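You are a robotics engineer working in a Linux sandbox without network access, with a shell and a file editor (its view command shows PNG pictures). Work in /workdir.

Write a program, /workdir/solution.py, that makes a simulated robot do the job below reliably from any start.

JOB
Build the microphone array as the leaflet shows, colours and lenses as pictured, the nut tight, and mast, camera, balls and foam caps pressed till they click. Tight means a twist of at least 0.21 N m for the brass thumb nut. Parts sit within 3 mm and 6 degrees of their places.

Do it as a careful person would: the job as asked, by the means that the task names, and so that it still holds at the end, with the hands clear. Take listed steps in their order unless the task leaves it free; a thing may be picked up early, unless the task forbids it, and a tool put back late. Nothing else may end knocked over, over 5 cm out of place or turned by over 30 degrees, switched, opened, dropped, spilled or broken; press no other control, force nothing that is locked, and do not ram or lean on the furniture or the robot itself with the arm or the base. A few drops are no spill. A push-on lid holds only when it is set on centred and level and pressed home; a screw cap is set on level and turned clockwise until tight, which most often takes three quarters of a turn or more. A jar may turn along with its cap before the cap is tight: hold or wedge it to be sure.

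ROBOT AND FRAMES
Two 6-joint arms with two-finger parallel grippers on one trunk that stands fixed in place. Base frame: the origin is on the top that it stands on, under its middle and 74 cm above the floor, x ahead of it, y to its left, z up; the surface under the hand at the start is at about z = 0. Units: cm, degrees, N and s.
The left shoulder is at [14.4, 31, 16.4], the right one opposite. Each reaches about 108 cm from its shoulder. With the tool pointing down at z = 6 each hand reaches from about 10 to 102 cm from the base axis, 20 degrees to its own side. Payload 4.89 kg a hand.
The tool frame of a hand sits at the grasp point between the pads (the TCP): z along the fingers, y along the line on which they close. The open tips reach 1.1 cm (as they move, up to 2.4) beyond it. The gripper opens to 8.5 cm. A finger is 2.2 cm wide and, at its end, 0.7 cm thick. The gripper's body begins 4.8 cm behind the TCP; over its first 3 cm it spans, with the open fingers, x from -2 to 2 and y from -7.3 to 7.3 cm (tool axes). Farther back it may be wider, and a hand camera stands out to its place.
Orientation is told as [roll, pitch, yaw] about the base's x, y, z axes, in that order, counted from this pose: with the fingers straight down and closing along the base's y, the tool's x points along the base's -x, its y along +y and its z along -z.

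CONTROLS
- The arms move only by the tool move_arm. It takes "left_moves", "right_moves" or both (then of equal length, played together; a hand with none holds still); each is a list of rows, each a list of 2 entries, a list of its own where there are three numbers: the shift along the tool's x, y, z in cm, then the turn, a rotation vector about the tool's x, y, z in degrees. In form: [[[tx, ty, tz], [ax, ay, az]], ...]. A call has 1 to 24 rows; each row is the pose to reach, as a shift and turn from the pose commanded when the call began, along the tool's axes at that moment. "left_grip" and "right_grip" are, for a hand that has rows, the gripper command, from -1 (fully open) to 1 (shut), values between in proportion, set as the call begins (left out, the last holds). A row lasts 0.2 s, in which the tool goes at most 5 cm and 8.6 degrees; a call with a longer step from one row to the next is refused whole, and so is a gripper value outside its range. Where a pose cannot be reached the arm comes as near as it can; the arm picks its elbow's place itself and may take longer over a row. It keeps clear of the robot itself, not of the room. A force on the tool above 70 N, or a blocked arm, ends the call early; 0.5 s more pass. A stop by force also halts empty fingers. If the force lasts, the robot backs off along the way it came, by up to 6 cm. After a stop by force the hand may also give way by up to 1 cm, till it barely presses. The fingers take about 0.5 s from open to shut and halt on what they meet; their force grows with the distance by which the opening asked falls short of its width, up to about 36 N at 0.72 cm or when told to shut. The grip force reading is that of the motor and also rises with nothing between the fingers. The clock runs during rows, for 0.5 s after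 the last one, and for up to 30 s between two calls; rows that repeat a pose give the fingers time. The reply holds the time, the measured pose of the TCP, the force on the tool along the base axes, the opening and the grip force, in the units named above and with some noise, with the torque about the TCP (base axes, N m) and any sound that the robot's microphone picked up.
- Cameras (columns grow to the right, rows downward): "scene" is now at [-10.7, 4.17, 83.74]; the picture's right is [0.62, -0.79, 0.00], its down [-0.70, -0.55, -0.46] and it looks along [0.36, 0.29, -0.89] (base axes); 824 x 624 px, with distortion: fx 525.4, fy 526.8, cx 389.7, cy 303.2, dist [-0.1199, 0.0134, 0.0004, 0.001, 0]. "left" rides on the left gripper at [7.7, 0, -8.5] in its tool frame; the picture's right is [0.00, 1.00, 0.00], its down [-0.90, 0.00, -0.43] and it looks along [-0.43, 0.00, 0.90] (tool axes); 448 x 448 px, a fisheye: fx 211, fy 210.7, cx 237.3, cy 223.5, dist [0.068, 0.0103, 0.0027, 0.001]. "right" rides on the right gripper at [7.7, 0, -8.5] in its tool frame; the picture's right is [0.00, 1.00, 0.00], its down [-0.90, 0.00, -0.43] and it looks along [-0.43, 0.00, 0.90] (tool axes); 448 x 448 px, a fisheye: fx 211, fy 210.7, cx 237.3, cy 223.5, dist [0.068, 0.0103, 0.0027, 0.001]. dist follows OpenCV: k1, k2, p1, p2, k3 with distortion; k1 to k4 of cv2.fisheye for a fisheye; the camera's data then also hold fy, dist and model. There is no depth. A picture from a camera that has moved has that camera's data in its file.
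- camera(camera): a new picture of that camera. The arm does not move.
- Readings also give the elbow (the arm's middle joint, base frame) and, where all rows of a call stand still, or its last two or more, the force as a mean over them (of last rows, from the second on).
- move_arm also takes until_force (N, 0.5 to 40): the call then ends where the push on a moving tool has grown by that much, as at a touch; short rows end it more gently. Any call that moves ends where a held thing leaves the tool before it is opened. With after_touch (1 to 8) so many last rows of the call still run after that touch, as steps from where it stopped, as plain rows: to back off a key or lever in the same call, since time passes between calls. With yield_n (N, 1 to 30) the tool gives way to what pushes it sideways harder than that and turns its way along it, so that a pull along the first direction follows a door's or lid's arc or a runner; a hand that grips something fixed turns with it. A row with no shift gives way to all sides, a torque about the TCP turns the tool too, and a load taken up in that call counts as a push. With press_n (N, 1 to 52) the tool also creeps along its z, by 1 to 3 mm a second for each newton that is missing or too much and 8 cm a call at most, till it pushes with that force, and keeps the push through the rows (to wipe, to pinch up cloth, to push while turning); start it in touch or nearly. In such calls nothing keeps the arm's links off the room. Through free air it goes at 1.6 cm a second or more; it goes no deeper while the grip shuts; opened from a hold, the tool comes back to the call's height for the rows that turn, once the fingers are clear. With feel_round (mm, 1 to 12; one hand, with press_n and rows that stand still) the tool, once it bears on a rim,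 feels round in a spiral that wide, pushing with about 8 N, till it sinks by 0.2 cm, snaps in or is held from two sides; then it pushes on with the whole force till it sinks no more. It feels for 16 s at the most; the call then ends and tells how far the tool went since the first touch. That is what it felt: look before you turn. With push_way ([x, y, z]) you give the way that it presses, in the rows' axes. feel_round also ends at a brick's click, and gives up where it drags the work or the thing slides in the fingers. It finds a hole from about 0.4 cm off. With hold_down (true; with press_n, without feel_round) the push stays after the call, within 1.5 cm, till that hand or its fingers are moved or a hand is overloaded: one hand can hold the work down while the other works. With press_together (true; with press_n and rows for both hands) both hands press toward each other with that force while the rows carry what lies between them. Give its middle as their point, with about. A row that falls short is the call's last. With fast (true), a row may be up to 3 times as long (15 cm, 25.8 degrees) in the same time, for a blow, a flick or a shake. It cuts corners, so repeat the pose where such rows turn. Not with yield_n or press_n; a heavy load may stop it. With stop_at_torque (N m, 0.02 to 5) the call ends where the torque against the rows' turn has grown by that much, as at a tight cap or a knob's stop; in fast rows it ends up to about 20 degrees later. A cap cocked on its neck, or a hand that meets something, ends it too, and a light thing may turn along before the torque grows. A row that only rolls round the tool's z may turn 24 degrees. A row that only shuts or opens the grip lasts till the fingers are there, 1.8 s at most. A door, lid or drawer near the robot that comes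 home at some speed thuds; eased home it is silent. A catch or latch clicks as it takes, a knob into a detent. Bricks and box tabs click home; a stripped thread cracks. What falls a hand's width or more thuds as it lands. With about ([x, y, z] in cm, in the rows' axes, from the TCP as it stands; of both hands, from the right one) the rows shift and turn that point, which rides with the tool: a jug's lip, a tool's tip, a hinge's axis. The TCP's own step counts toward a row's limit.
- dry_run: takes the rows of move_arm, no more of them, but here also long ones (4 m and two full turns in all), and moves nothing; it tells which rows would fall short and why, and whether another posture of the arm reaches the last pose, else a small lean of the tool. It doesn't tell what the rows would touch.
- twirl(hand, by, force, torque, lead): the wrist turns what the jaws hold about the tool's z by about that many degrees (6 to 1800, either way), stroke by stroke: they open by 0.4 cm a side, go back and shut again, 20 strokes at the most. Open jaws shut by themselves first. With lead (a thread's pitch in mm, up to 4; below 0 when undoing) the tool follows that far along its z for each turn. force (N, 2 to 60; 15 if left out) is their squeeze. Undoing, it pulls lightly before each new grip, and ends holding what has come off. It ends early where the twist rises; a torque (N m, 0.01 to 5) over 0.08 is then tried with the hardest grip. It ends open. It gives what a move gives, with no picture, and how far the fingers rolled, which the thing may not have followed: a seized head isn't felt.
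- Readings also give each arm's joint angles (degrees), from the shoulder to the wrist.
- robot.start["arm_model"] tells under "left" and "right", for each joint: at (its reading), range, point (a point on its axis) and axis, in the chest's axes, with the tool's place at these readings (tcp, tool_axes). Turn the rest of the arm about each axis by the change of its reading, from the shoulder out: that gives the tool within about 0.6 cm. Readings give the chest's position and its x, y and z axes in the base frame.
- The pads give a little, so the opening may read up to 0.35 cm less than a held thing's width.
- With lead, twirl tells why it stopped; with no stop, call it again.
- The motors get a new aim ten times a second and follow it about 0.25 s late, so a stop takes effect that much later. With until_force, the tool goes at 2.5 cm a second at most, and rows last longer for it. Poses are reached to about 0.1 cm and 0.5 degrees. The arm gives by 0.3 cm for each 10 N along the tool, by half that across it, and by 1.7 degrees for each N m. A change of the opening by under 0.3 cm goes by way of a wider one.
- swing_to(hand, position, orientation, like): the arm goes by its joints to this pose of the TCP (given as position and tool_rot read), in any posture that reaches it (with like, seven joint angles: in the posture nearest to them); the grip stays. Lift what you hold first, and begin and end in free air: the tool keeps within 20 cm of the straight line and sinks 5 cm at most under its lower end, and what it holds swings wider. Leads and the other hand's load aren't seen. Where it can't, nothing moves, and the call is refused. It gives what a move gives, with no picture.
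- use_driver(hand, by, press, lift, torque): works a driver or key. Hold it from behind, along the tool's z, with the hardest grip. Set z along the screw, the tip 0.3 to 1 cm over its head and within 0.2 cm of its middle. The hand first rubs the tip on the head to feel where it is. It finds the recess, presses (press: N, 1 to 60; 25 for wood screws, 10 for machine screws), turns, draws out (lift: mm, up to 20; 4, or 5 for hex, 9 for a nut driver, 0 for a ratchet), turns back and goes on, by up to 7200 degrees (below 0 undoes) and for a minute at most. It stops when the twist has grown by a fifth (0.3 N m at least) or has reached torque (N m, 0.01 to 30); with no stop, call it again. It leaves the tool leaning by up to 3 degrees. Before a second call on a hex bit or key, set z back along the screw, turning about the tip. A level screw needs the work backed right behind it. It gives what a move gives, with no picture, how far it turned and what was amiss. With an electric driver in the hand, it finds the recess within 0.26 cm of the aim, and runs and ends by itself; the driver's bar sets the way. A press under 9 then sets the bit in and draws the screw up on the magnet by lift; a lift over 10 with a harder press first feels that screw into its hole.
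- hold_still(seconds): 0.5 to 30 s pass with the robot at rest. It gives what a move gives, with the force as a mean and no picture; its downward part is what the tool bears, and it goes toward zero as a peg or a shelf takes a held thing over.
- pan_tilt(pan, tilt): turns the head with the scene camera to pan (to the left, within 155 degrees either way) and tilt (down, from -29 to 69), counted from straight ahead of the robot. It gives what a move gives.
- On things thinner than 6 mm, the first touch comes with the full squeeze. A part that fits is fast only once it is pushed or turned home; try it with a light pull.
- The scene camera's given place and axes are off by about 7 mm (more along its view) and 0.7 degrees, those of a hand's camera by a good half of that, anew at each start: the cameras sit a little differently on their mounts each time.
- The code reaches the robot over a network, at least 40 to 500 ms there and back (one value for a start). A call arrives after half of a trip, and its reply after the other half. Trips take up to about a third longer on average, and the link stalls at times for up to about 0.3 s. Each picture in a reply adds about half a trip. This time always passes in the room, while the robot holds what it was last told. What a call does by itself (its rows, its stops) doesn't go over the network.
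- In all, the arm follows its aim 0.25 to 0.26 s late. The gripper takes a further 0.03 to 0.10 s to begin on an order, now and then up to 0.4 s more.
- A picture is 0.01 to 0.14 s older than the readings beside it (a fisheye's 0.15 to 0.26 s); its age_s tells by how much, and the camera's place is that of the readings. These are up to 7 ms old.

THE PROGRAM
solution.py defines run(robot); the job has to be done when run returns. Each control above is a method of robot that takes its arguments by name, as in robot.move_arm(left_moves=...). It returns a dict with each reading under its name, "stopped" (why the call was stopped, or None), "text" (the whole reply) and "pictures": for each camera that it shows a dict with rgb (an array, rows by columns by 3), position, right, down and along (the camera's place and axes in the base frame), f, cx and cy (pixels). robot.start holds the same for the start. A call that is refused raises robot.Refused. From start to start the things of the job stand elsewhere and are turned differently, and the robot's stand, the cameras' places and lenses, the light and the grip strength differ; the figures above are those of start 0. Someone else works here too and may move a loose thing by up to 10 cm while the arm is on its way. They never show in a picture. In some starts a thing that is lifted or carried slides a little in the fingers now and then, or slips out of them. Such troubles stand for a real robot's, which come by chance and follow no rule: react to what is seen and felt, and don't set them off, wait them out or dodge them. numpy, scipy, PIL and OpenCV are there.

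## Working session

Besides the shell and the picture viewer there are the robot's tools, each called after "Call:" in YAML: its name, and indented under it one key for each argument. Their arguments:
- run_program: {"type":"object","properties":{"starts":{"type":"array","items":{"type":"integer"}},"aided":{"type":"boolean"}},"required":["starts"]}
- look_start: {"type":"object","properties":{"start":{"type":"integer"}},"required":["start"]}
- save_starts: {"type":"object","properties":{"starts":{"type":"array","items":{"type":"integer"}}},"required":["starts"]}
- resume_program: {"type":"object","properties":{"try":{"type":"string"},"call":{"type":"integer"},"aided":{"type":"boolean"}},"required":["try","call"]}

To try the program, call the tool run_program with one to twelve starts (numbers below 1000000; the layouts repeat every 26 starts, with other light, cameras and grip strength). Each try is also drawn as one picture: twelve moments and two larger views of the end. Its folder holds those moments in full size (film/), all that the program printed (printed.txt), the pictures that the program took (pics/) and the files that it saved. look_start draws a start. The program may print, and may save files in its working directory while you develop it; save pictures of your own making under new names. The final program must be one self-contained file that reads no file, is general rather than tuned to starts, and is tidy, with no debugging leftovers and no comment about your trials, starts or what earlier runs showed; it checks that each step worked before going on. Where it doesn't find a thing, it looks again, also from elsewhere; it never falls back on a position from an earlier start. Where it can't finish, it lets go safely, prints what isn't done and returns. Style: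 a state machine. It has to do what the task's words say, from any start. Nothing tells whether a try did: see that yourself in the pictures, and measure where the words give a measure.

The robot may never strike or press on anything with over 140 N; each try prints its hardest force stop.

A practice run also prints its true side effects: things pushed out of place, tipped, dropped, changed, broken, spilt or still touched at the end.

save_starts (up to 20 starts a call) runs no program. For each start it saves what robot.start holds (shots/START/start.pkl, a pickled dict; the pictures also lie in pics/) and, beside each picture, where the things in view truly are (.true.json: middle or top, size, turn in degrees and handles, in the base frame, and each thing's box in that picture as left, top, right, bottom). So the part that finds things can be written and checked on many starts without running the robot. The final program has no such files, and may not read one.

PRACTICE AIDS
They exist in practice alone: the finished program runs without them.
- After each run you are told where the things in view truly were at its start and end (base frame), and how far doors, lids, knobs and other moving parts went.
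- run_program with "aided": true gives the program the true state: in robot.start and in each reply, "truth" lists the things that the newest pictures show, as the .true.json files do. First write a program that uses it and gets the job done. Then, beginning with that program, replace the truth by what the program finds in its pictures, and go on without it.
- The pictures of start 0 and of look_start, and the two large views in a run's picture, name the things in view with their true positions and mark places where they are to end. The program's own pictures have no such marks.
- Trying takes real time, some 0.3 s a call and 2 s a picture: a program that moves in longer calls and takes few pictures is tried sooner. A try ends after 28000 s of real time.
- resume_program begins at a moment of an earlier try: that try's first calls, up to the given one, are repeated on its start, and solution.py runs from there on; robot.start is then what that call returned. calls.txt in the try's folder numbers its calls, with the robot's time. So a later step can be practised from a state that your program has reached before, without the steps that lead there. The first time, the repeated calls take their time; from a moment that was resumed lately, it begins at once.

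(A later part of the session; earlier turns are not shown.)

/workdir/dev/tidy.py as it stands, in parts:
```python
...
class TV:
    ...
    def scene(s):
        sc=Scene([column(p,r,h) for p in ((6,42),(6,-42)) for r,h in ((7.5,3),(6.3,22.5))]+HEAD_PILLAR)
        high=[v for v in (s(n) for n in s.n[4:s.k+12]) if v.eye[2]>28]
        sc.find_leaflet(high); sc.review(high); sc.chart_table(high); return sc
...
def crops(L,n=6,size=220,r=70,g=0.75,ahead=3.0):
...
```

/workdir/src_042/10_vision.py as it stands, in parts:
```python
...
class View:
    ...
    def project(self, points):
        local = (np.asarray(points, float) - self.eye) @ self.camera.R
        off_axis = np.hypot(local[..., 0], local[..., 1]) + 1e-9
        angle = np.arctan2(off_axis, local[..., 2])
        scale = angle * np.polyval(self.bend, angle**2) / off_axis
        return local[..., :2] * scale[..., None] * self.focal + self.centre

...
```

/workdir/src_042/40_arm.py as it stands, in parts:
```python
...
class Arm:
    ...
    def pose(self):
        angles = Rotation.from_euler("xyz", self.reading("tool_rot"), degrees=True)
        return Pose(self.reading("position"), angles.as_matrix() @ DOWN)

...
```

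Call:
run_program:
  starts: [176,177,178,179,180,181,182,183,184,185]
  aided: false

```text
start 176: the program ran to its end; ended at 1287 s after 679 calls; force stops 0; side effects: none; picture: runs/044_start176/film.png
truly, at the start (base frame, cm): array base middle [26.1, 41.4, 3.4], turned -80.0 degrees; white cross middle [22.7, 61.5, 0.4], turned 0.0 degrees; rubber mount middle [26.2, 26.4, 0.9], turned -89.0 degrees; red pencil microphone middle [33.0, 15.7, 3.7], turned -95.0 degrees; rubber mount middle [24.7, 20.7, 0.9], turned -98.0 degrees; yellow pencil microphone middle [33.8, 26.1, 3.7], turned -95.0 degrees; rubber mount middle [13.8, 16.6, 0.9], turned -58.0 degrees; green pencil microphone middle [32.5, 10.6, 3.7], turned -95.0 degrees; rubber mount middle [25.7, 9.5, 0.9], turned -67.0 degrees; blue pencil microphone middle [33.4, 20.9, 3.7], turned -95.0 degrees; square mast middle [20.9, 78.7, 5.3], turned -81.0 degrees; brass thumb nut middle [27.3, 73.6, 0.8], turned -74.0 degrees; stereo camera middle [34.9, 68.7, 1.7], turned -81.0 degrees; round foam cap middle [19.3, 26.6, 1.9], turned -79.0 degrees; round foam cap middle [13.4, 22.8, 1.9], turned -111.0 degrees; round foam cap middle [5.1, 26.0, 1.9], turned -76.0 degrees
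truly, at the end (base frame, cm): array base middle [46.9, -4.4, 3.4], turned -91.0 degrees; white cross middle [47.0, -4.4, 10.1], turned -91.0 degrees; rubber mount middle [53.7, 2.1, 10.6], turned -44.0 degrees; red pencil microphone middle [40.4, 2.3, 11.8], turned -96.0 degrees; rubber mount middle [53.5, -11.1, 10.6], turned 25.0 degrees; yellow pencil microphone middle [40.3, -10.8, 11.8], turned 84.0 degrees; rubber mount middle [40.5, 2.3, 10.6], turned -40.0 degrees; green pencil microphone middle [53.5, -11.0, 11.8], turned -96.0 degrees; rubber mount middle [40.3, -10.8, 10.6], turned -61.0 degrees; blue pencil microphone middle [53.7, 2.1, 11.8], turned -127.0 degrees; square mast middle [46.9, -4.4, 6.5], turned 179.0 degrees; brass thumb nut middle [46.9, -4.4, 11.3], turned 163.0 degrees; stereo camera middle [41.4, -4.3, 3.4], turned -90.0 degrees; round foam cap middle [53.7, 2.1, 14.8], turned -111.0 degrees; round foam cap middle [53.5, -11.0, 14.8], turned 39.0 degrees; round foam cap middle [40.3, -10.8, 14.8], turned -45.0 degrees

start 177: the program ran to its end; ended at 1132 s after 679 calls; force stops 0; side effects: none; picture: runs/044_start177/film.png
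truly, at the start (base frame, cm): array base middle [27.5, 41.1, 3.4], turned -93.0 degrees; white cross middle [28.9, 61.6, 0.4], turned -4.0 degrees; rubber mount middle [25.3, 28.9, 0.9], turned -73.0 degrees; red pencil microphone middle [36.6, 18.3, 3.7], turned -76.0 degrees; rubber mount middle [27.4, 20.4, 0.9], turned -74.0 degrees; yellow pencil microphone middle [34.0, 28.4, 3.7], turned -76.0 degrees; rubber mount middle [26.6, 13.4, 0.9], turned -110.0 degrees; green pencil microphone middle [37.9, 13.3, 3.7], turned -76.0 degrees; rubber mount middle [14.3, 15.5, 0.9], turned -99.0 degrees; blue pencil microphone middle [35.3, 23.3, 3.7], turned -76.0 degrees; square mast middle [5.3, 67.8, 5.3], turned -91.0 degrees; brass thumb nut middle [16.4, 71.4, 0.8], turned -97.0 degrees; stereo camera middle [37.7, 77.2, 1.7], turned -81.0 degrees; round foam cap middle [10.9, 27.6, 1.9], turned -91.0 degrees; round foam cap middle [18.3, 23.3, 1.9], turned -119.0 degrees; round foam cap middle [19.8, 12.5, 1.9], turned -89.0 degrees
truly, at the end (base frame, cm): array base middle [57.2, -3.4, 3.4], turned -90.0 degrees; white cross middle [57.1, -3.4, 10.1], turned -90.0 degrees; rubber mount middle [50.6, 3.3, 10.6], turned -60.0 degrees; red pencil microphone middle [50.5, 3.3, 11.8], turned -91.0 degrees; rubber mount middle [50.5, -10.0, 10.6], turned 0.0 degrees; yellow pencil microphone middle [50.5, -10.0, 11.8], turned 88.0 degrees; rubber mount middle [63.7, -9.9, 10.6], turned -81.0 degrees; green pencil microphone middle [63.7, -9.9, 11.8], turned -92.0 degrees; rubber mount middle [63.7, 3.2, 10.6], turned -60.0 degrees; blue pencil microphone middle [63.7, 3.2, 11.8], turned -1.0 degrees; square mast middle [57.2, -3.4, 6.5], turned 90.0 degrees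; brass thumb nut middle [57.2, -3.4, 11.3], turned 126.0 degrees; stereo camera middle [51.7, -3.4, 3.4], turned -90.0 degrees; round foam cap middle [50.5, -10.0, 14.8], turned 44.0 degrees; round foam cap middle [63.7, -9.9, 14.8], turned -165.0 degrees; round foam cap middle [50.5, 3.3, 14.8], turned -29.0 degrees

start 178: the program ran to its end; ended at 1479 s after 800 calls; force stops 0; side effects: none; picture: runs/044_start178/film.png
truly, at the start (base frame, cm): array base middle [27.5, 38.7, 3.4], turned -92.0 degrees; white cross middle [26.4, 59.4, 0.4], turned -11.0 degrees; rubber mount middle [26.0, 25.9, 0.9], turned -85.0 degrees; red pencil microphone middle [33.2, 15.0, 3.7], turned -87.0 degrees; rubber mount middle [13.4, 21.6, 0.9], turned -127.0 degrees; yellow pencil microphone middle [32.6, 25.4, 3.7], turned -87.0 degrees; rubber mount middle [25.1, 18.2, 0.9], turned -57.0 degrees; green pencil microphone middle [33.5, 9.8, 3.7], turned -87.0 degrees; rubber mount middle [12.5, 5.3, 0.9], turned -96.0 degrees; blue pencil microphone middle [32.9, 20.2, 3.7], turned -87.0 degrees; square mast middle [18.5, 72.0, 5.3], turned -102.0 degrees; brass thumb nut middle [25.0, 76.9, 0.8], turned -82.0 degrees; stereo camera middle [32.6, 74.3, 1.7], turned -93.0 degrees; round foam cap middle [16.1, 31.0, 1.9], turned -71.0 degrees; round foam cap middle [8.7, 29.0, 1.9], turned -65.0 degrees; round foam cap middle [20.6, 25.2, 1.9], turned -96.0 degrees
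truly, at the end (base frame, cm): array base middle [47.3, -4.9, 3.4], turned -90.0 degrees; white cross middle [47.3, -4.9, 10.1], turned -90.0 degrees; rubber mount middle [54.0, -11.5, 10.6], turned -130.0 degrees; red pencil microphone middle [40.7, 1.6, 11.8], turned -87.0 degrees; rubber mount middle [40.7, -11.5, 10.6], turned -29.0 degrees; yellow pencil microphone middle [40.7, -11.5, 11.8], turned 89.0 degrees; rubber mount middle [53.9, 1.8, 10.6], turned 31.0 degrees; green pencil microphone middle [53.9, -11.5, 11.8], turned -87.0 degrees; rubber mount middle [40.7, 1.7, 10.6], turned -84.0 degrees; blue pencil microphone middle [53.8, 1.8, 11.8], turned -117.0 degrees; square mast middle [47.3, -4.9, 6.5], turned 90.0 degrees; brass thumb nut middle [47.3, -4.9, 11.3], turned 141.0 degrees; stereo camera middle [41.8, -4.9, 3.4], turned -90.0 degrees; round foam cap middle [53.9, -11.5, 14.8], turned 125.0 degrees; round foam cap middle [53.8, 1.8, 14.8], turned -110.0 degrees; round foam cap middle [40.7, -11.5, 14.8], turned -51.0 degrees
take: the fingers did not get hold of the base
sight: the mount is not where it was
push_home: the yellow microphone stopped -0.61 cm over its seat
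approach: there is no way to take the cap

start 179: the program ran to its end; ended at 1284 s after 702 calls; force stops 0; side effects: none; picture: runs/044_start179/film.png
truly, at the start (base frame, cm): array base middle [23.4, 38.6, 3.4], turned -79.0 degrees; white cross middle [21.0, 58.9, 0.4], turned -8.0 degrees; rubber mount middle [26.9, 26.2, 0.9], turned -85.0 degrees; red pencil microphone middle [37.1, 13.8, 3.7], turned -69.0 degrees; rubber mount middle [37.5, 29.7, 0.9], turned -91.0 degrees; yellow pencil microphone middle [33.3, 23.5, 3.7], turned -69.0 degrees; rubber mount middle [25.3, 15.3, 0.9], turned -107.0 degrees; green pencil microphone middle [39.0, 8.9, 3.7], turned -69.0 degrees; rubber mount middle [13.4, 18.3, 0.9], turned -88.0 degrees; blue pencil microphone middle [35.2, 18.6, 3.7], turned -69.0 degrees; square mast middle [6.4, 62.0, 5.3], turned -109.0 degrees; brass thumb nut middle [39.2, 68.1, 0.8], turned -81.0 degrees; stereo camera middle [27.5, 76.2, 1.7], turned -59.0 degrees; round foam cap middle [11.1, 31.6, 1.9], turned -94.0 degrees; round foam cap middle [17.6, 24.6, 1.9], turned -60.0 degrees; round foam cap middle [17.0, 7.1, 1.9], turned -122.0 degrees
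truly, at the end (base frame, cm): array base middle [53.9, -2.1, 3.4], turned -90.0 degrees; white cross middle [53.8, -2.0, 10.1], turned -90.0 degrees; rubber mount middle [47.3, -8.6, 10.6], turned -89.0 degrees; red pencil microphone middle [47.4, 4.6, 11.8], turned -82.0 degrees; rubber mount middle [60.4, -8.8, 10.6], turned 30.0 degrees; yellow pencil microphone middle [47.3, -8.7, 11.8], turned 96.0 degrees; rubber mount middle [47.3, 4.5, 10.6], turned -89.0 degrees; green pencil microphone middle [60.4, -8.8, 11.8], turned -84.0 degrees; rubber mount middle [60.5, 4.5, 10.6], turned -40.0 degrees; blue pencil microphone middle [60.6, 4.5, 11.8], turned 7.0 degrees; square mast middle [53.9, -2.1, 6.5], turned 90.0 degrees; brass thumb nut middle [53.9, -2.1, 11.3], turned 171.0 degrees; stereo camera middle [48.4, -2.1, 3.4], turned -90.0 degrees; round foam cap middle [60.6, 4.5, 14.8], turned -139.0 degrees; round foam cap middle [47.3, -8.7, 14.8], turned -15.0 degrees; round foam cap middle [47.4, 4.6, 14.8], turned -49.0 degrees
sight: the ball is not where it was
approach: there is no way to take the cap
take: the right arm stopped short: out of reach

start 180: the program ran to its end; ended at 1608 s after 913 calls; force stops 0; side effects: none; picture: runs/044_start180/film.png
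truly, at the start (base frame, cm): array base middle [25.0, 40.7, 3.4], turned -102.0 degrees; white cross middle [25.3, 61.5, 0.4], turned 0.0 degrees; rubber mount middle [26.0, 26.1, 0.9], turned -88.0 degrees; red pencil microphone middle [34.8, 15.3, 3.7], turned -78.0 degrees; rubber mount middle [25.2, 20.7, 0.9], turned -106.0 degrees; yellow pencil microphone middle [32.7, 25.5, 3.7], turned -78.0 degrees; rubber mount middle [24.8, 14.3, 0.9], turned -91.0 degrees; green pencil microphone middle [35.8, 10.2, 3.7], turned -78.0 degrees; rubber mount middle [26.6, 8.5, 0.9], turned -78.0 degrees; blue pencil microphone middle [33.8, 20.4, 3.7], turned -78.0 degrees; square mast middle [12.0, 61.8, 5.3], turned -91.0 degrees; brass thumb nut middle [16.3, 76.5, 0.8], turned -63.0 degrees; stereo camera middle [30.3, 78.3, 1.7], turned -110.0 degrees; round foam cap middle [18.0, 25.6, 1.9], turned -107.0 degrees; round foam cap middle [18.8, 19.5, 1.9], turned -92.0 degrees; round foam cap middle [12.3, 15.2, 1.9], turned -53.0 degrees
truly, at the end (base frame, cm): array base middle [48.3, -4.2, 3.4], turned -90.0 degrees; white cross middle [48.3, -4.2, 10.1], turned -90.0 degrees; rubber mount middle [54.9, 2.4, 10.6], turned -43.0 degrees; red pencil microphone middle [41.7, 2.5, 11.8], turned -96.0 degrees; rubber mount middle [54.9, -10.8, 10.6], turned 150.0 degrees; yellow pencil microphone middle [41.6, -10.8, 11.8], turned -19.0 degrees; rubber mount middle [41.7, 2.4, 10.6], turned -77.0 degrees; green pencil microphone middle [54.9, -10.8, 11.8], turned -168.0 degrees; rubber mount middle [41.6, -10.8, 10.6], turned -63.0 degrees; blue pencil microphone middle [53.2, 17.0, 1.1], turned -16.0 degrees; square mast middle [48.3, -4.2, 6.5], turned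 90.0 degrees; brass thumb nut middle [48.3, -4.2, 11.3], turned 144.0 degrees; stereo camera middle [42.8, -4.2, 3.4], turned -90.0 degrees; round foam cap middle [18.0, 25.6, 1.9], turned -107.0 degrees; round foam cap middle [18.8, 19.5, 1.9], turned -92.0 degrees; round foam cap middle [12.3, 15.2, 1.9], turned -53.0 degrees
push_home: the blue microphone stopped 1.92 cm over its seat
sight: the blue microphone is not where it was
choose: the blue microphone has been taken too often
Not done: fitting the blue microphone, fitting the cap, fitting the cap, fitting the cap, fitting the cap

start 181: the program ran to its end; ended at 1181 s after 770 calls; force stops 0; side effects: none; picture: runs/044_start181/film.png
truly, at the start (base frame, cm): array base middle [23.6, 45.4, 3.4], turned -88.0 degrees; white cross middle [20.0, 65.1, 0.4], turned 8.0 degrees; rubber mount middle [35.4, 33.9, 0.9], turned -80.0 degrees; red pencil microphone middle [31.8, 17.5, 3.7], turned -95.0 degrees; rubber mount middle [24.6, 25.7, 0.9], turned -71.0 degrees; yellow pencil microphone middle [32.7, 27.9, 3.7], turned -95.0 degrees; rubber mount middle [13.5, 28.0, 0.9], turned -53.0 degrees; green pencil microphone middle [31.3, 12.4, 3.7], turned -95.0 degrees; rubber mount middle [25.4, 17.5, 0.9], turned -73.0 degrees; blue pencil microphone middle [32.2, 22.7, 3.7], turned -95.0 degrees; square mast middle [16.3, 78.3, 5.3], turned -53.0 degrees; brass thumb nut middle [24.0, 82.2, 0.8], turned -99.0 degrees; stereo camera middle [38.2, 80.3, 1.7], turned -120.0 degrees; round foam cap middle [20.2, 34.2, 1.9], turned -96.0 degrees; round foam cap middle [14.6, 34.4, 1.9], turned -76.0 degrees; round foam cap middle [6.1, 18.3, 1.9], turned -115.0 degrees
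truly, at the end (base frame, cm): array base middle [48.3, 4.0, 3.4], turned -90.0 degrees; white cross middle [48.3, 4.0, 10.1], turned -90.0 degrees; rubber mount middle [54.9, 10.7, 10.6], turned -118.0 degrees; red pencil microphone middle [41.6, 10.6, 11.8], turned -97.0 degrees; rubber mount middle [41.7, 10.6, 10.6], turned -90.0 degrees; yellow pencil microphone middle [41.7, -2.6, 11.8], turned 85.0 degrees; rubber mount middle [54.9, -2.6, 10.6], turned 153.0 degrees; green pencil microphone middle [54.8, -2.5, 11.8], turned -96.0 degrees; rubber mount middle [41.7, -2.6, 10.6], turned -70.0 degrees; blue pencil microphone middle [54.9, 10.7, 11.8], turned -110.0 degrees; square mast middle [48.3, 4.0, 6.5], turned 180.0 degrees; brass thumb nut middle [48.3, 4.0, 11.3], turned 139.0 degrees; stereo camera middle [42.8, 4.0, 3.4], turned -90.0 degrees; round foam cap middle [54.9, 10.7, 14.8], turned -129.0 degrees; round foam cap middle [54.8, -2.5, 14.8], turned 119.0 degrees; round foam cap middle [41.7, -2.6, 14.8], turned -6.0 degrees
approach: there is no way to take the cap
approach: there is no way to take the cap

start 182: the program ran to its end; ended at 1179 s after 720 calls; force stops 0; side effects: none; picture: runs/044_start182/film.png
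truly, at the start (base frame, cm): array base middle [24.4, 39.7, 3.4], turned -71.0 degrees; white cross middle [26.7, 60.1, 0.4], turned 0.0 degrees; rubber mount middle [24.9, 24.9, 0.9], turned -94.0 degrees; red pencil microphone middle [31.7, 15.1, 3.7], turned -94.0 degrees; rubber mount middle [14.1, 19.1, 0.9], turned -76.0 degrees; yellow pencil microphone middle [32.4, 25.5, 3.7], turned -94.0 degrees; rubber mount middle [25.5, 17.6, 0.9], turned -100.0 degrees; green pencil microphone middle [31.3, 9.9, 3.7], turned -94.0 degrees; rubber mount middle [24.4, 9.4, 0.9], turned -83.0 degrees; blue pencil microphone middle [32.0, 20.3, 3.7], turned -94.0 degrees; square mast middle [21.2, 75.5, 5.3], turned -101.0 degrees; brass thumb nut middle [16.1, 74.3, 0.8], turned -106.0 degrees; stereo camera middle [38.3, 70.4, 1.7], turned -81.0 degrees; round foam cap middle [8.8, 28.8, 1.9], turned -72.0 degrees; round foam cap middle [15.4, 24.5, 1.9], turned -73.0 degrees; round foam cap middle [6.6, 22.5, 1.9], turned -65.0 degrees
truly, at the end (base frame, cm): array base middle [50.1, -0.7, 3.4], turned -91.0 degrees; white cross middle [50.2, -0.7, 10.1], turned -91.0 degrees; rubber mount middle [43.5, -7.3, 10.6], turned -92.0 degrees; red pencil microphone middle [43.6, 6.0, 11.8], turned -97.0 degrees; rubber mount middle [43.6, 6.0, 10.6], turned -48.0 degrees; yellow pencil microphone middle [43.5, -7.3, 11.8], turned 82.0 degrees; rubber mount middle [56.6, -7.4, 10.6], turned 30.0 degrees; green pencil microphone middle [56.5, -7.4, 11.8], turned -95.0 degrees; rubber mount middle [56.8, 5.8, 10.6], turned -64.0 degrees; blue pencil microphone middle [56.8, 5.8, 11.8], turned -126.0 degrees; square mast middle [50.1, -0.7, 6.5], turned 179.0 degrees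; brass thumb nut middle [50.1, -0.7, 11.3], turned 114.0 degrees; stereo camera middle [44.6, -0.7, 3.4], turned -91.0 degrees; round foam cap middle [56.8, 5.8, 14.8], turned -117.0 degrees; round foam cap middle [43.5, -7.3, 14.8], turned -31.0 degrees; round foam cap middle [56.5, -7.4, 14.8], turned 83.0 degrees
sight: the camera is not where it was

start 183: the program ran to its end; ended at 1480 s after 714 calls; force stops 0; side effects: none; picture: runs/044_start183/film.png
truly, at the start (base frame, cm): array base middle [22.7, 42.1, 3.4], turned -92.0 degrees; white cross middle [28.7, 59.7, 0.4], turned 0.0 degrees; rubber mount middle [26.4, 25.1, 0.9], turned -91.0 degrees; red pencil microphone middle [35.2, 20.9, 3.7], turned -91.0 degrees; rubber mount middle [25.1, 30.3, 0.9], turned -102.0 degrees; yellow pencil microphone middle [35.5, 31.3, 3.7], turned -91.0 degrees; rubber mount middle [28.9, 19.8, 0.9], turned -61.0 degrees; green pencil microphone middle [35.1, 15.7, 3.7], turned -91.0 degrees; rubber mount middle [25.2, 8.0, 0.9], turned -64.0 degrees; blue pencil microphone middle [35.3, 26.1, 3.7], turned -91.0 degrees; square mast middle [21.7, 76.0, 5.3], turned -70.0 degrees; brass thumb nut middle [28.2, 72.4, 0.8], turned -93.0 degrees; stereo camera middle [42.0, 64.6, 1.7], turned -121.0 degrees; round foam cap middle [14.5, 26.4, 1.9], turned -77.0 degrees; round foam cap middle [20.9, 23.9, 1.9], turned -78.0 degrees; round foam cap middle [26.6, 14.1, 1.9], turned -63.0 degrees
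truly, at the end (base frame, cm): array base middle [47.1, -4.7, 3.4], turned -90.0 degrees; white cross middle [47.1, -4.7, 10.1], turned -90.0 degrees; rubber mount middle [53.7, -11.3, 10.6], turned -107.0 degrees; red pencil microphone middle [40.5, 2.0, 11.8], turned -91.0 degrees; rubber mount middle [40.5, -11.3, 10.6], turned 14.0 degrees; yellow pencil microphone middle [40.6, -11.3, 11.8], turned 88.0 degrees; rubber mount middle [53.7, 1.9, 10.6], turned -29.0 degrees; green pencil microphone middle [53.8, -11.3, 11.8], turned -92.0 degrees; rubber mount middle [40.5, 1.9, 10.6], turned -30.0 degrees; blue pencil microphone middle [53.7, 1.9, 11.8], turned -120.0 degrees; square mast middle [47.1, -4.7, 6.5], turned 180.0 degrees; brass thumb nut middle [47.1, -4.7, 11.3], turned 144.0 degrees; stereo camera middle [41.6, -4.7, 3.4], turned -90.0 degrees; round foam cap middle [53.8, -11.3, 14.8], turned 75.0 degrees; round foam cap middle [40.6, -11.3, 14.8], turned -33.0 degrees; round foam cap middle [53.7, 1.9, 14.8], turned -94.0 degrees
take: the fingers did not get hold of the base

start 184: the program ran to its end; ended at 704 s after 457 calls; force stops 0; side effects: none; picture: runs/044_start184/film.png
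truly, at the start (base frame, cm): array base middle [29.1, 40.2, 3.4], turned -85.0 degrees; white cross middle [23.5, 60.5, 0.4], turned 3.0 degrees; rubber mount middle [16.9, 36.6, 0.9], turned -75.0 degrees; red pencil microphone middle [32.3, 12.2, 3.7], turned -103.0 degrees; rubber mount middle [27.5, 28.6, 0.9], turned -100.0 degrees; yellow pencil microphone middle [34.7, 22.3, 3.7], turned -103.0 degrees; rubber mount middle [23.8, 13.8, 0.9], turned -82.0 degrees; green pencil microphone middle [31.1, 7.1, 3.7], turned -103.0 degrees; rubber mount middle [25.1, 8.0, 0.9], turned -92.0 degrees; blue pencil microphone middle [33.5, 17.2, 3.7], turned -103.0 degrees; square mast middle [15.3, 73.7, 5.3], turned -89.0 degrees; brass thumb nut middle [22.9, 75.5, 0.8], turned -128.0 degrees; stereo camera middle [36.9, 71.4, 1.7], turned -118.0 degrees; round foam cap middle [14.4, 30.4, 1.9], turned -72.0 degrees; round foam cap middle [17.1, 22.5, 1.9], turned -97.0 degrees; round foam cap middle [24.2, 18.8, 1.9], turned -91.0 degrees
truly, at the end (base frame, cm): array base middle [45.4, -1.4, 3.4], turned -90.0 degrees; white cross middle [23.5, 60.5, 0.4], turned 3.0 degrees; rubber mount middle [16.9, 36.6, 0.9], turned -75.0 degrees; red pencil microphone middle [32.3, 12.2, 3.7], turned -103.0 degrees; rubber mount middle [27.5, 28.6, 0.9], turned -100.0 degrees; yellow pencil microphone middle [34.7, 22.3, 3.7], turned -103.0 degrees; rubber mount middle [23.8, 13.8, 0.9], turned -82.0 degrees; green pencil microphone middle [31.1, 7.1, 3.7], turned -103.0 degrees; rubber mount middle [25.1, 8.0, 0.9], turned -92.0 degrees; blue pencil microphone middle [33.5, 17.2, 3.7], turned -103.0 degrees; square mast middle [20.5, 62.1, 1.8], turned 166.0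 degrees; brass thumb nut middle [22.9, 75.5, 0.8], turned -128.0 degrees; stereo camera middle [39.9, -1.4, 3.4], turned -90.0 degrees; round foam cap middle [14.4, 30.4, 1.9], turned -72.0 degrees; round foam cap middle [17.1, 22.5, 1.9], turned -97.0 degrees; round foam cap middle [24.2, 18.8, 1.9], turned -91.0 degrees
sight: the camera is not where it was
carry: the left arm stopped short: stopped in row 8 (left hand): the held thing left the tool; the commanded pose is now the measured one
search: no mast can be found or reached
Not done: fitting the mast, fitting the cross, fitting the nut, fitting the mount, fitting the mount, fitting the mount, fitting the mount, fitting the red microphone, fitting the yellow microphone, fitting the green microphone, fitting the blue microphone, fitting the cap, fitting the cap, fitting the cap, fitting the cap

start 185: the program ran to its end; ended at 1349 s after 709 calls; force stops 0; side effects: none; picture: runs/044_start185/film.png
truly, at the start (base frame, cm): array base middle [22.7, 41.5, 3.4], turned -99.0 degrees; white cross middle [28.5, 60.4, 0.4], turned 4.0 degrees; rubber mount middle [13.7, 26.5, 0.9], turned -110.0 degrees; red pencil microphone middle [31.3, 12.4, 3.7], turned -94.0 degrees; rubber mount middle [34.7, 31.0, 0.9], turned -62.0 degrees; yellow pencil microphone middle [32.0, 22.8, 3.7], turned -94.0 degrees; rubber mount middle [13.0, 17.0, 0.9], turned -84.0 degrees; green pencil microphone middle [31.0, 7.2, 3.7], turned -94.0 degrees; rubber mount middle [37.9, 5.8, 0.9], turned -79.0 degrees; blue pencil microphone middle [31.7, 17.6, 3.7], turned -94.0 degrees; square mast middle [12.1, 76.4, 5.3], turned -115.0 degrees; brass thumb nut middle [17.1, 74.0, 0.8], turned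 -87.0 degrees; stereo camera middle [43.0, 67.0, 1.7], turned -82.0 degrees; round foam cap middle [19.3, 29.1, 1.9], turned -57.0 degrees; round foam cap middle [19.3, 22.0, 1.9], turned -96.0 degrees; round foam cap middle [20.4, 13.5, 1.9], turned -56.0 degrees
truly, at the end (base frame, cm): array base middle [51.7, -2.7, 3.4], turned -90.0 degrees; white cross middle [51.7, -2.7, 10.1], turned -90.0 degrees; rubber mount middle [58.3, 3.8, 10.6], turned 179.0 degrees; red pencil microphone middle [45.1, 3.9, 11.8], turned -94.0 degrees; rubber mount middle [45.1, 3.9, 10.6], turned -48.0 degrees; rubber mount middle [45.0, -9.3, 10.6], turned -91.0 degrees; green pencil microphone middle [58.2, -9.3, 11.8], turned -93.0 degrees; rubber mount middle [58.3, -9.3, 10.6], turned -90.0 degrees; blue pencil microphone middle [58.4, 3.9, 11.8], turned -124.0 degrees; square mast middle [51.7, -2.7, 6.5], turned 90.0 degrees; brass thumb nut middle [51.7, -2.7, 11.3], turned 136.0 degrees; stereo camera middle [46.2, -2.7, 3.4], turned -90.0 degrees; round foam cap middle [58.4, 3.9, 14.8], turned -101.0 degrees; round foam cap middle [45.0, -9.3, 14.8], turned -54.0 degrees; round foam cap middle [45.1, 3.9, 14.8], turned -55.0 degrees; round foam cap middle [58.2, -9.3, 14.8], turned 103.0 degrees
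sight: the mount is not where it was
```

```bash
cd /workdir && cp -r src src_044 && cat > /tmp/a.py <<'E'
from dev.tidy import *
t=TV('044_start180')
ns=[n for n in t.n if n>640]
for n in ns:
    v=t(n); print(n,t.side[n][0],v.tool.p.round(1),round(v.tool.yaw),round(180-v.tool.tilt),end=' | ')
low=[n for n in ns if not 19.7<t(n).tool.p[2]<20.3 or n<700]
crops([('044_start180',low[:40])],8,170,55,ahead=4.0)
E
cat > /tmp/b.py <<'E'
from dev.tidy import *
t=TV('044_start184')
for n in t.n[44:]:
    v=t(n); print(n,t.side[n][0],v.tool.p.round(1),round(v.tool.yaw),round(180-v.tool.tilt),end=' | ')
E
export OMP_NUM_THREADS=1 PYTHONPATH=$PYTHONPATH:/workdir; python3 /tmp/b.py > /tmp/b.out & python3 /tmp/a.py; wait; echo; cat /tmp/b.out
```

```text
645 r [61.  13.9 11.1] 75 0 | 651 r [61.8 14.5 19.9] 36 0 | 655 r [60.2 14.3 19.9] 110 0 | 660 r [61.2 13.1 19.9] -84 1 | 667 r [61.3 17.5  7. ] 75 0 | 673 r [61.3 17.6  3. ] 72 1 | 683 r [53.8 17.6 19.9] 42 1 | 690 r [52.  17.3 20. ] -154 0 | 695 r [53.2 16.  19.9] -78 0 | 702 r [52.9 17.   7. ] 75 0 | 708 r [52.9 17.   2.9] 71 1 | 718 r [53.5 17.6 19.9] 41 0 | 725 r [51.9 17.3 19.9] -153 0 | 730 r [53.  16.1 19.9] -79 0 | 737 r [52.8 17.2  6.9] 75 0 | 743 r [52.7 17.1  3. ] 72 1 | 753 r [53.6 17.8 19.9] 41 0 | 760 r [52.  17.4 19.9] -154 0 | 765 r [53.1 16.1 19.9] -78 1 | 771 r [52.9 17.1  7. ] 74 1 | 777 r [52.8 17.1  3. ] 74 1 | 787 r [53.6 17.7 19.9] 41 0 | 794 r [52.  17.4 20. ] -154 0 | 799 r [53.1 16.  19.9] -79 0 | 805 r [53.1 17.1  7. ] 75 0 | 811 r [53. 17.  3.] 71 1 | 822 r [53.5 17.8 19.9] 41 1 | 829 r [51.9 17.4 20. ] -154 0 | 834 r [53.  16.  19.9] -79 1 | 840 r [53.4 16.9  7. ] 75 1 | 846 r [53.3 16.9  2.9] 71 0 | 856 r [53.8 17.6 19.8] 41 0 | 863 r [51.9 17.3 19.9] -154 0 | 869 r [53.1 16.  19.9] -79 0 | 875 r [52.8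 17.1  7. ] 75 0 | 881 r [52.7 17.   2.9] 72 1 | 891 r [53.9 17.7 19.9] 41 0 | 898 r [52.1 17.5 20. ] -154 0 | 903 r [53.1 16.2 19.9] -79 0 | 910 r [52.9 17.1  7. ] 75 0 | 916 r [52.9 17.2  3. ] 72 1 | 926 r [53.6 17.7 19.8] 41 0 | 933 r [51.9 17.4 20. ] -154 0 | 938 r [53. 16. 20.] -78 1 | 944 r [52.9 17.   7. ] 75 0 | 949 r [52.6 17.   2.9] 74 1 | 960 r [53.6 17.7 20. ] 42 0 | 967 r [51.9 17.4 19.9] -153 0 | 972 r [53.1 16.1 19.9] -79 1 | 
288 r [45.1 -7.3 11.8] -45 0 | 294 r [ 7.3 14.5  7.5] 90 0 | 300 r [ 7.4 14.3  2.6] 90 0 | 307 r [51.2 -1.3 11.4] 45 0 | 318 r [51.2 -1.4 13.2] 45 0 | 325 l [15.2 73.8 15.4] 92 0 | 331 l [15.2 73.6  7.9] 92 0 | 340 l [27.7 55.7 19.9] 63 0 | 344 l [26.3 54.6 20. ] -177 0 | 350 l [27.9 54.  20. ] -57 0 | 355 l [30.2 47.3 20. ] 111 0 | 360 l [32.3 61.  20. ] -83 0 | 365 l [19.4 55.9 19.8] -9 0 | 369 l [31.9 62.  22. ] 120 0 | 373 l [32.  78.9 21.9] 100 0 | 378 l [28.  74.  21.9] -55 0 | 384 l [22.  75.9 21.9] -170 0 | 388 l [11.9 77.9 22. ] 160 0 | 392 l [20. 76. 22.] 60 0 | 398 r [48.   5.9 21.9] 100 0 | 403 r [33.8 -0.2 21.9] 100 0 | 407 r [21.9  4.  22. ] 130 0 | 411 r [31.8 18.1 21.8] 100 1 | 415 r [21.9 19.9 22. ] -160 0 | 420 r [19.9 26.  21.9] -100 0 | 426 r [30.9 33.9 21.9] 100 0 | 431 r [47.8  5.9 21.8] -110 0 | 436 r [34.   0.2 21.9] -110 0 | 440 r [21.9  4.  21.9] -80 0 | 444 r [31.9 18.  22. ] -110 0 | 448 r [21.8 19.9 22. ] -10 0 | 452 r [19.9 25.9 21.9] 50 0 | 457 r [30.9 33.9 21.8] -155 0 | 466 l [32.1 61.9 22. ] -89 0 | 470 l [32.  79.  21.9] -65 0 | 474 l [28.  73.9 21.9] 50 0 | 478 l [22. 76. 22.] -20 0 | 482 l [12.  77.9 22. ] -50 0 | 488 l [20.  75.9 21.9] -150 1 | 493 l [28.2 55.3 19.9] 29 0 | 497 l [26.4 55.3 19.9] 149 0 | 503 l [27.3 53.8 20. ] -91 0 | 
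```

View /workdir/m.png

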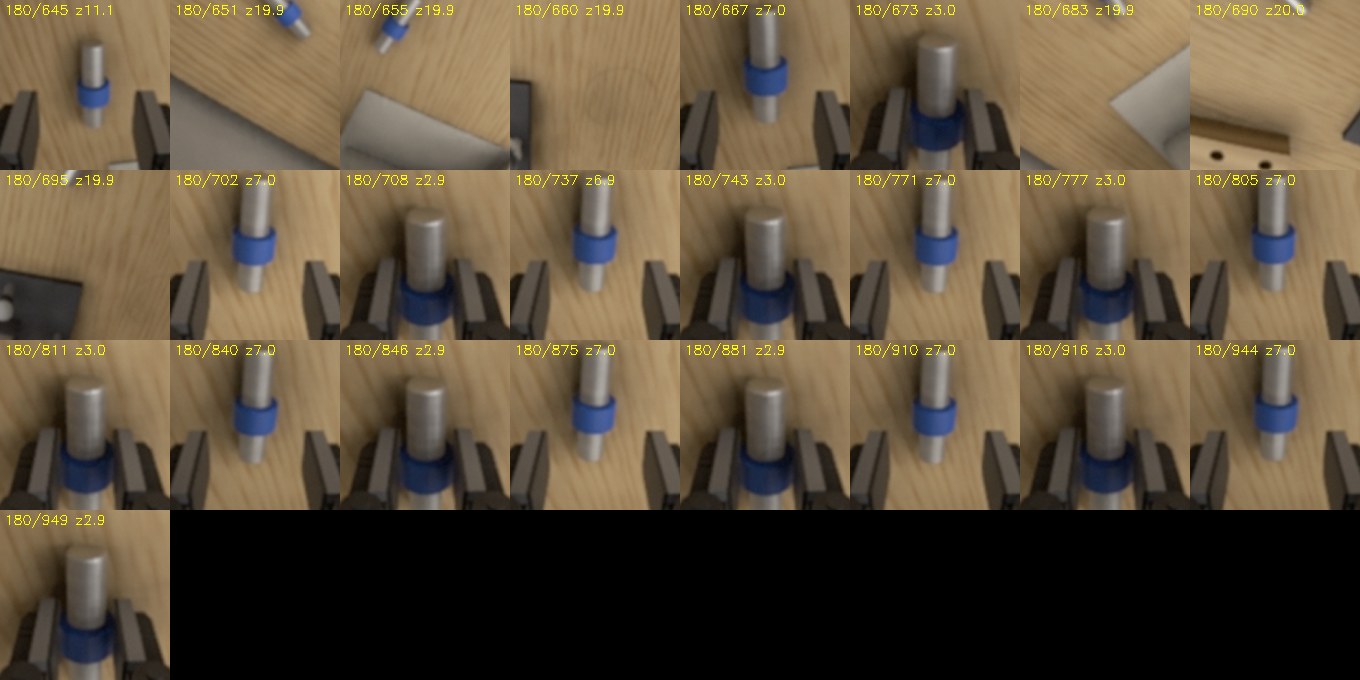

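```bash
cd /workdir && cat > /tmp/a.py <<'E'
from dev.tidy import *
t=TV('044_start180')
ns=[n for n in t.n if 575<n<646]
for n in ns:
    v=t(n); print(n,t.side[n][0],v.tool.p.round(1),round(v.tool.yaw),round(180-v.tool.tilt),end=' | ')
crops([('044_start180',ns[-8:])],4,300,60,ahead=4.0)
a=np.array(Image.open('m.png').convert('RGB'))
t=TV('044_start184'); ims=[]
for n in (340,350,360,365):
    v=t(n); c=v.project(np.array([22,61,1.])); size=300; k=size/2/85
    ims.append((255*(cv2.warpAffine(v.picture['rgb'],np.array([[k,0,size/2-k*c[0]],[0,k,size/2-k*c[1]]]),(size,size),flags=cv2.INTER_CUBIC)/255)**0.75).astype(np.uint8))
Image.fromarray(np.vstack([a,np.hstack(ims)])).save('m.png')
E
cat > /tmp/b.py <<'E'
from dev.tidy import *
t=TV('044_start184'); sc=t.scene()
pickle.dump(([(p.kind.name,p.pose.p,p.pose.R) for p in sc.parts],[(b.pose.p,b.pose.R,b.half,b.radius) for b in sc.leaflet]),open('/tmp/sc184.pkl','wb'))
E
export OMP_NUM_THREADS=1 PYTHONPATH=$PYTHONPATH:/workdir; (python3 /tmp/b.py > /tmp/b.out 2>&1 &) ; python3 /tmp/a.py
```

```text
581 r [35.6 10.3  6.1] 90 0 | 587 r [ 54.8 -10.7  21.2] 0 0 | 597 r [ 54.9 -10.8  19.3] 0 0 | 603 r [33.6 20.5 11.8] 105 0 | 609 r [33.5 20.5  6.2] 105 0 | 614 r [54.7  2.4 21.3] 75 0 | 623 r [54.9  2.8 18.9] 75 0 | 640 r [60.4 13.7 10.7] 75 0 | 645 r [61.  13.9 11.1] 75 0 | 
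```

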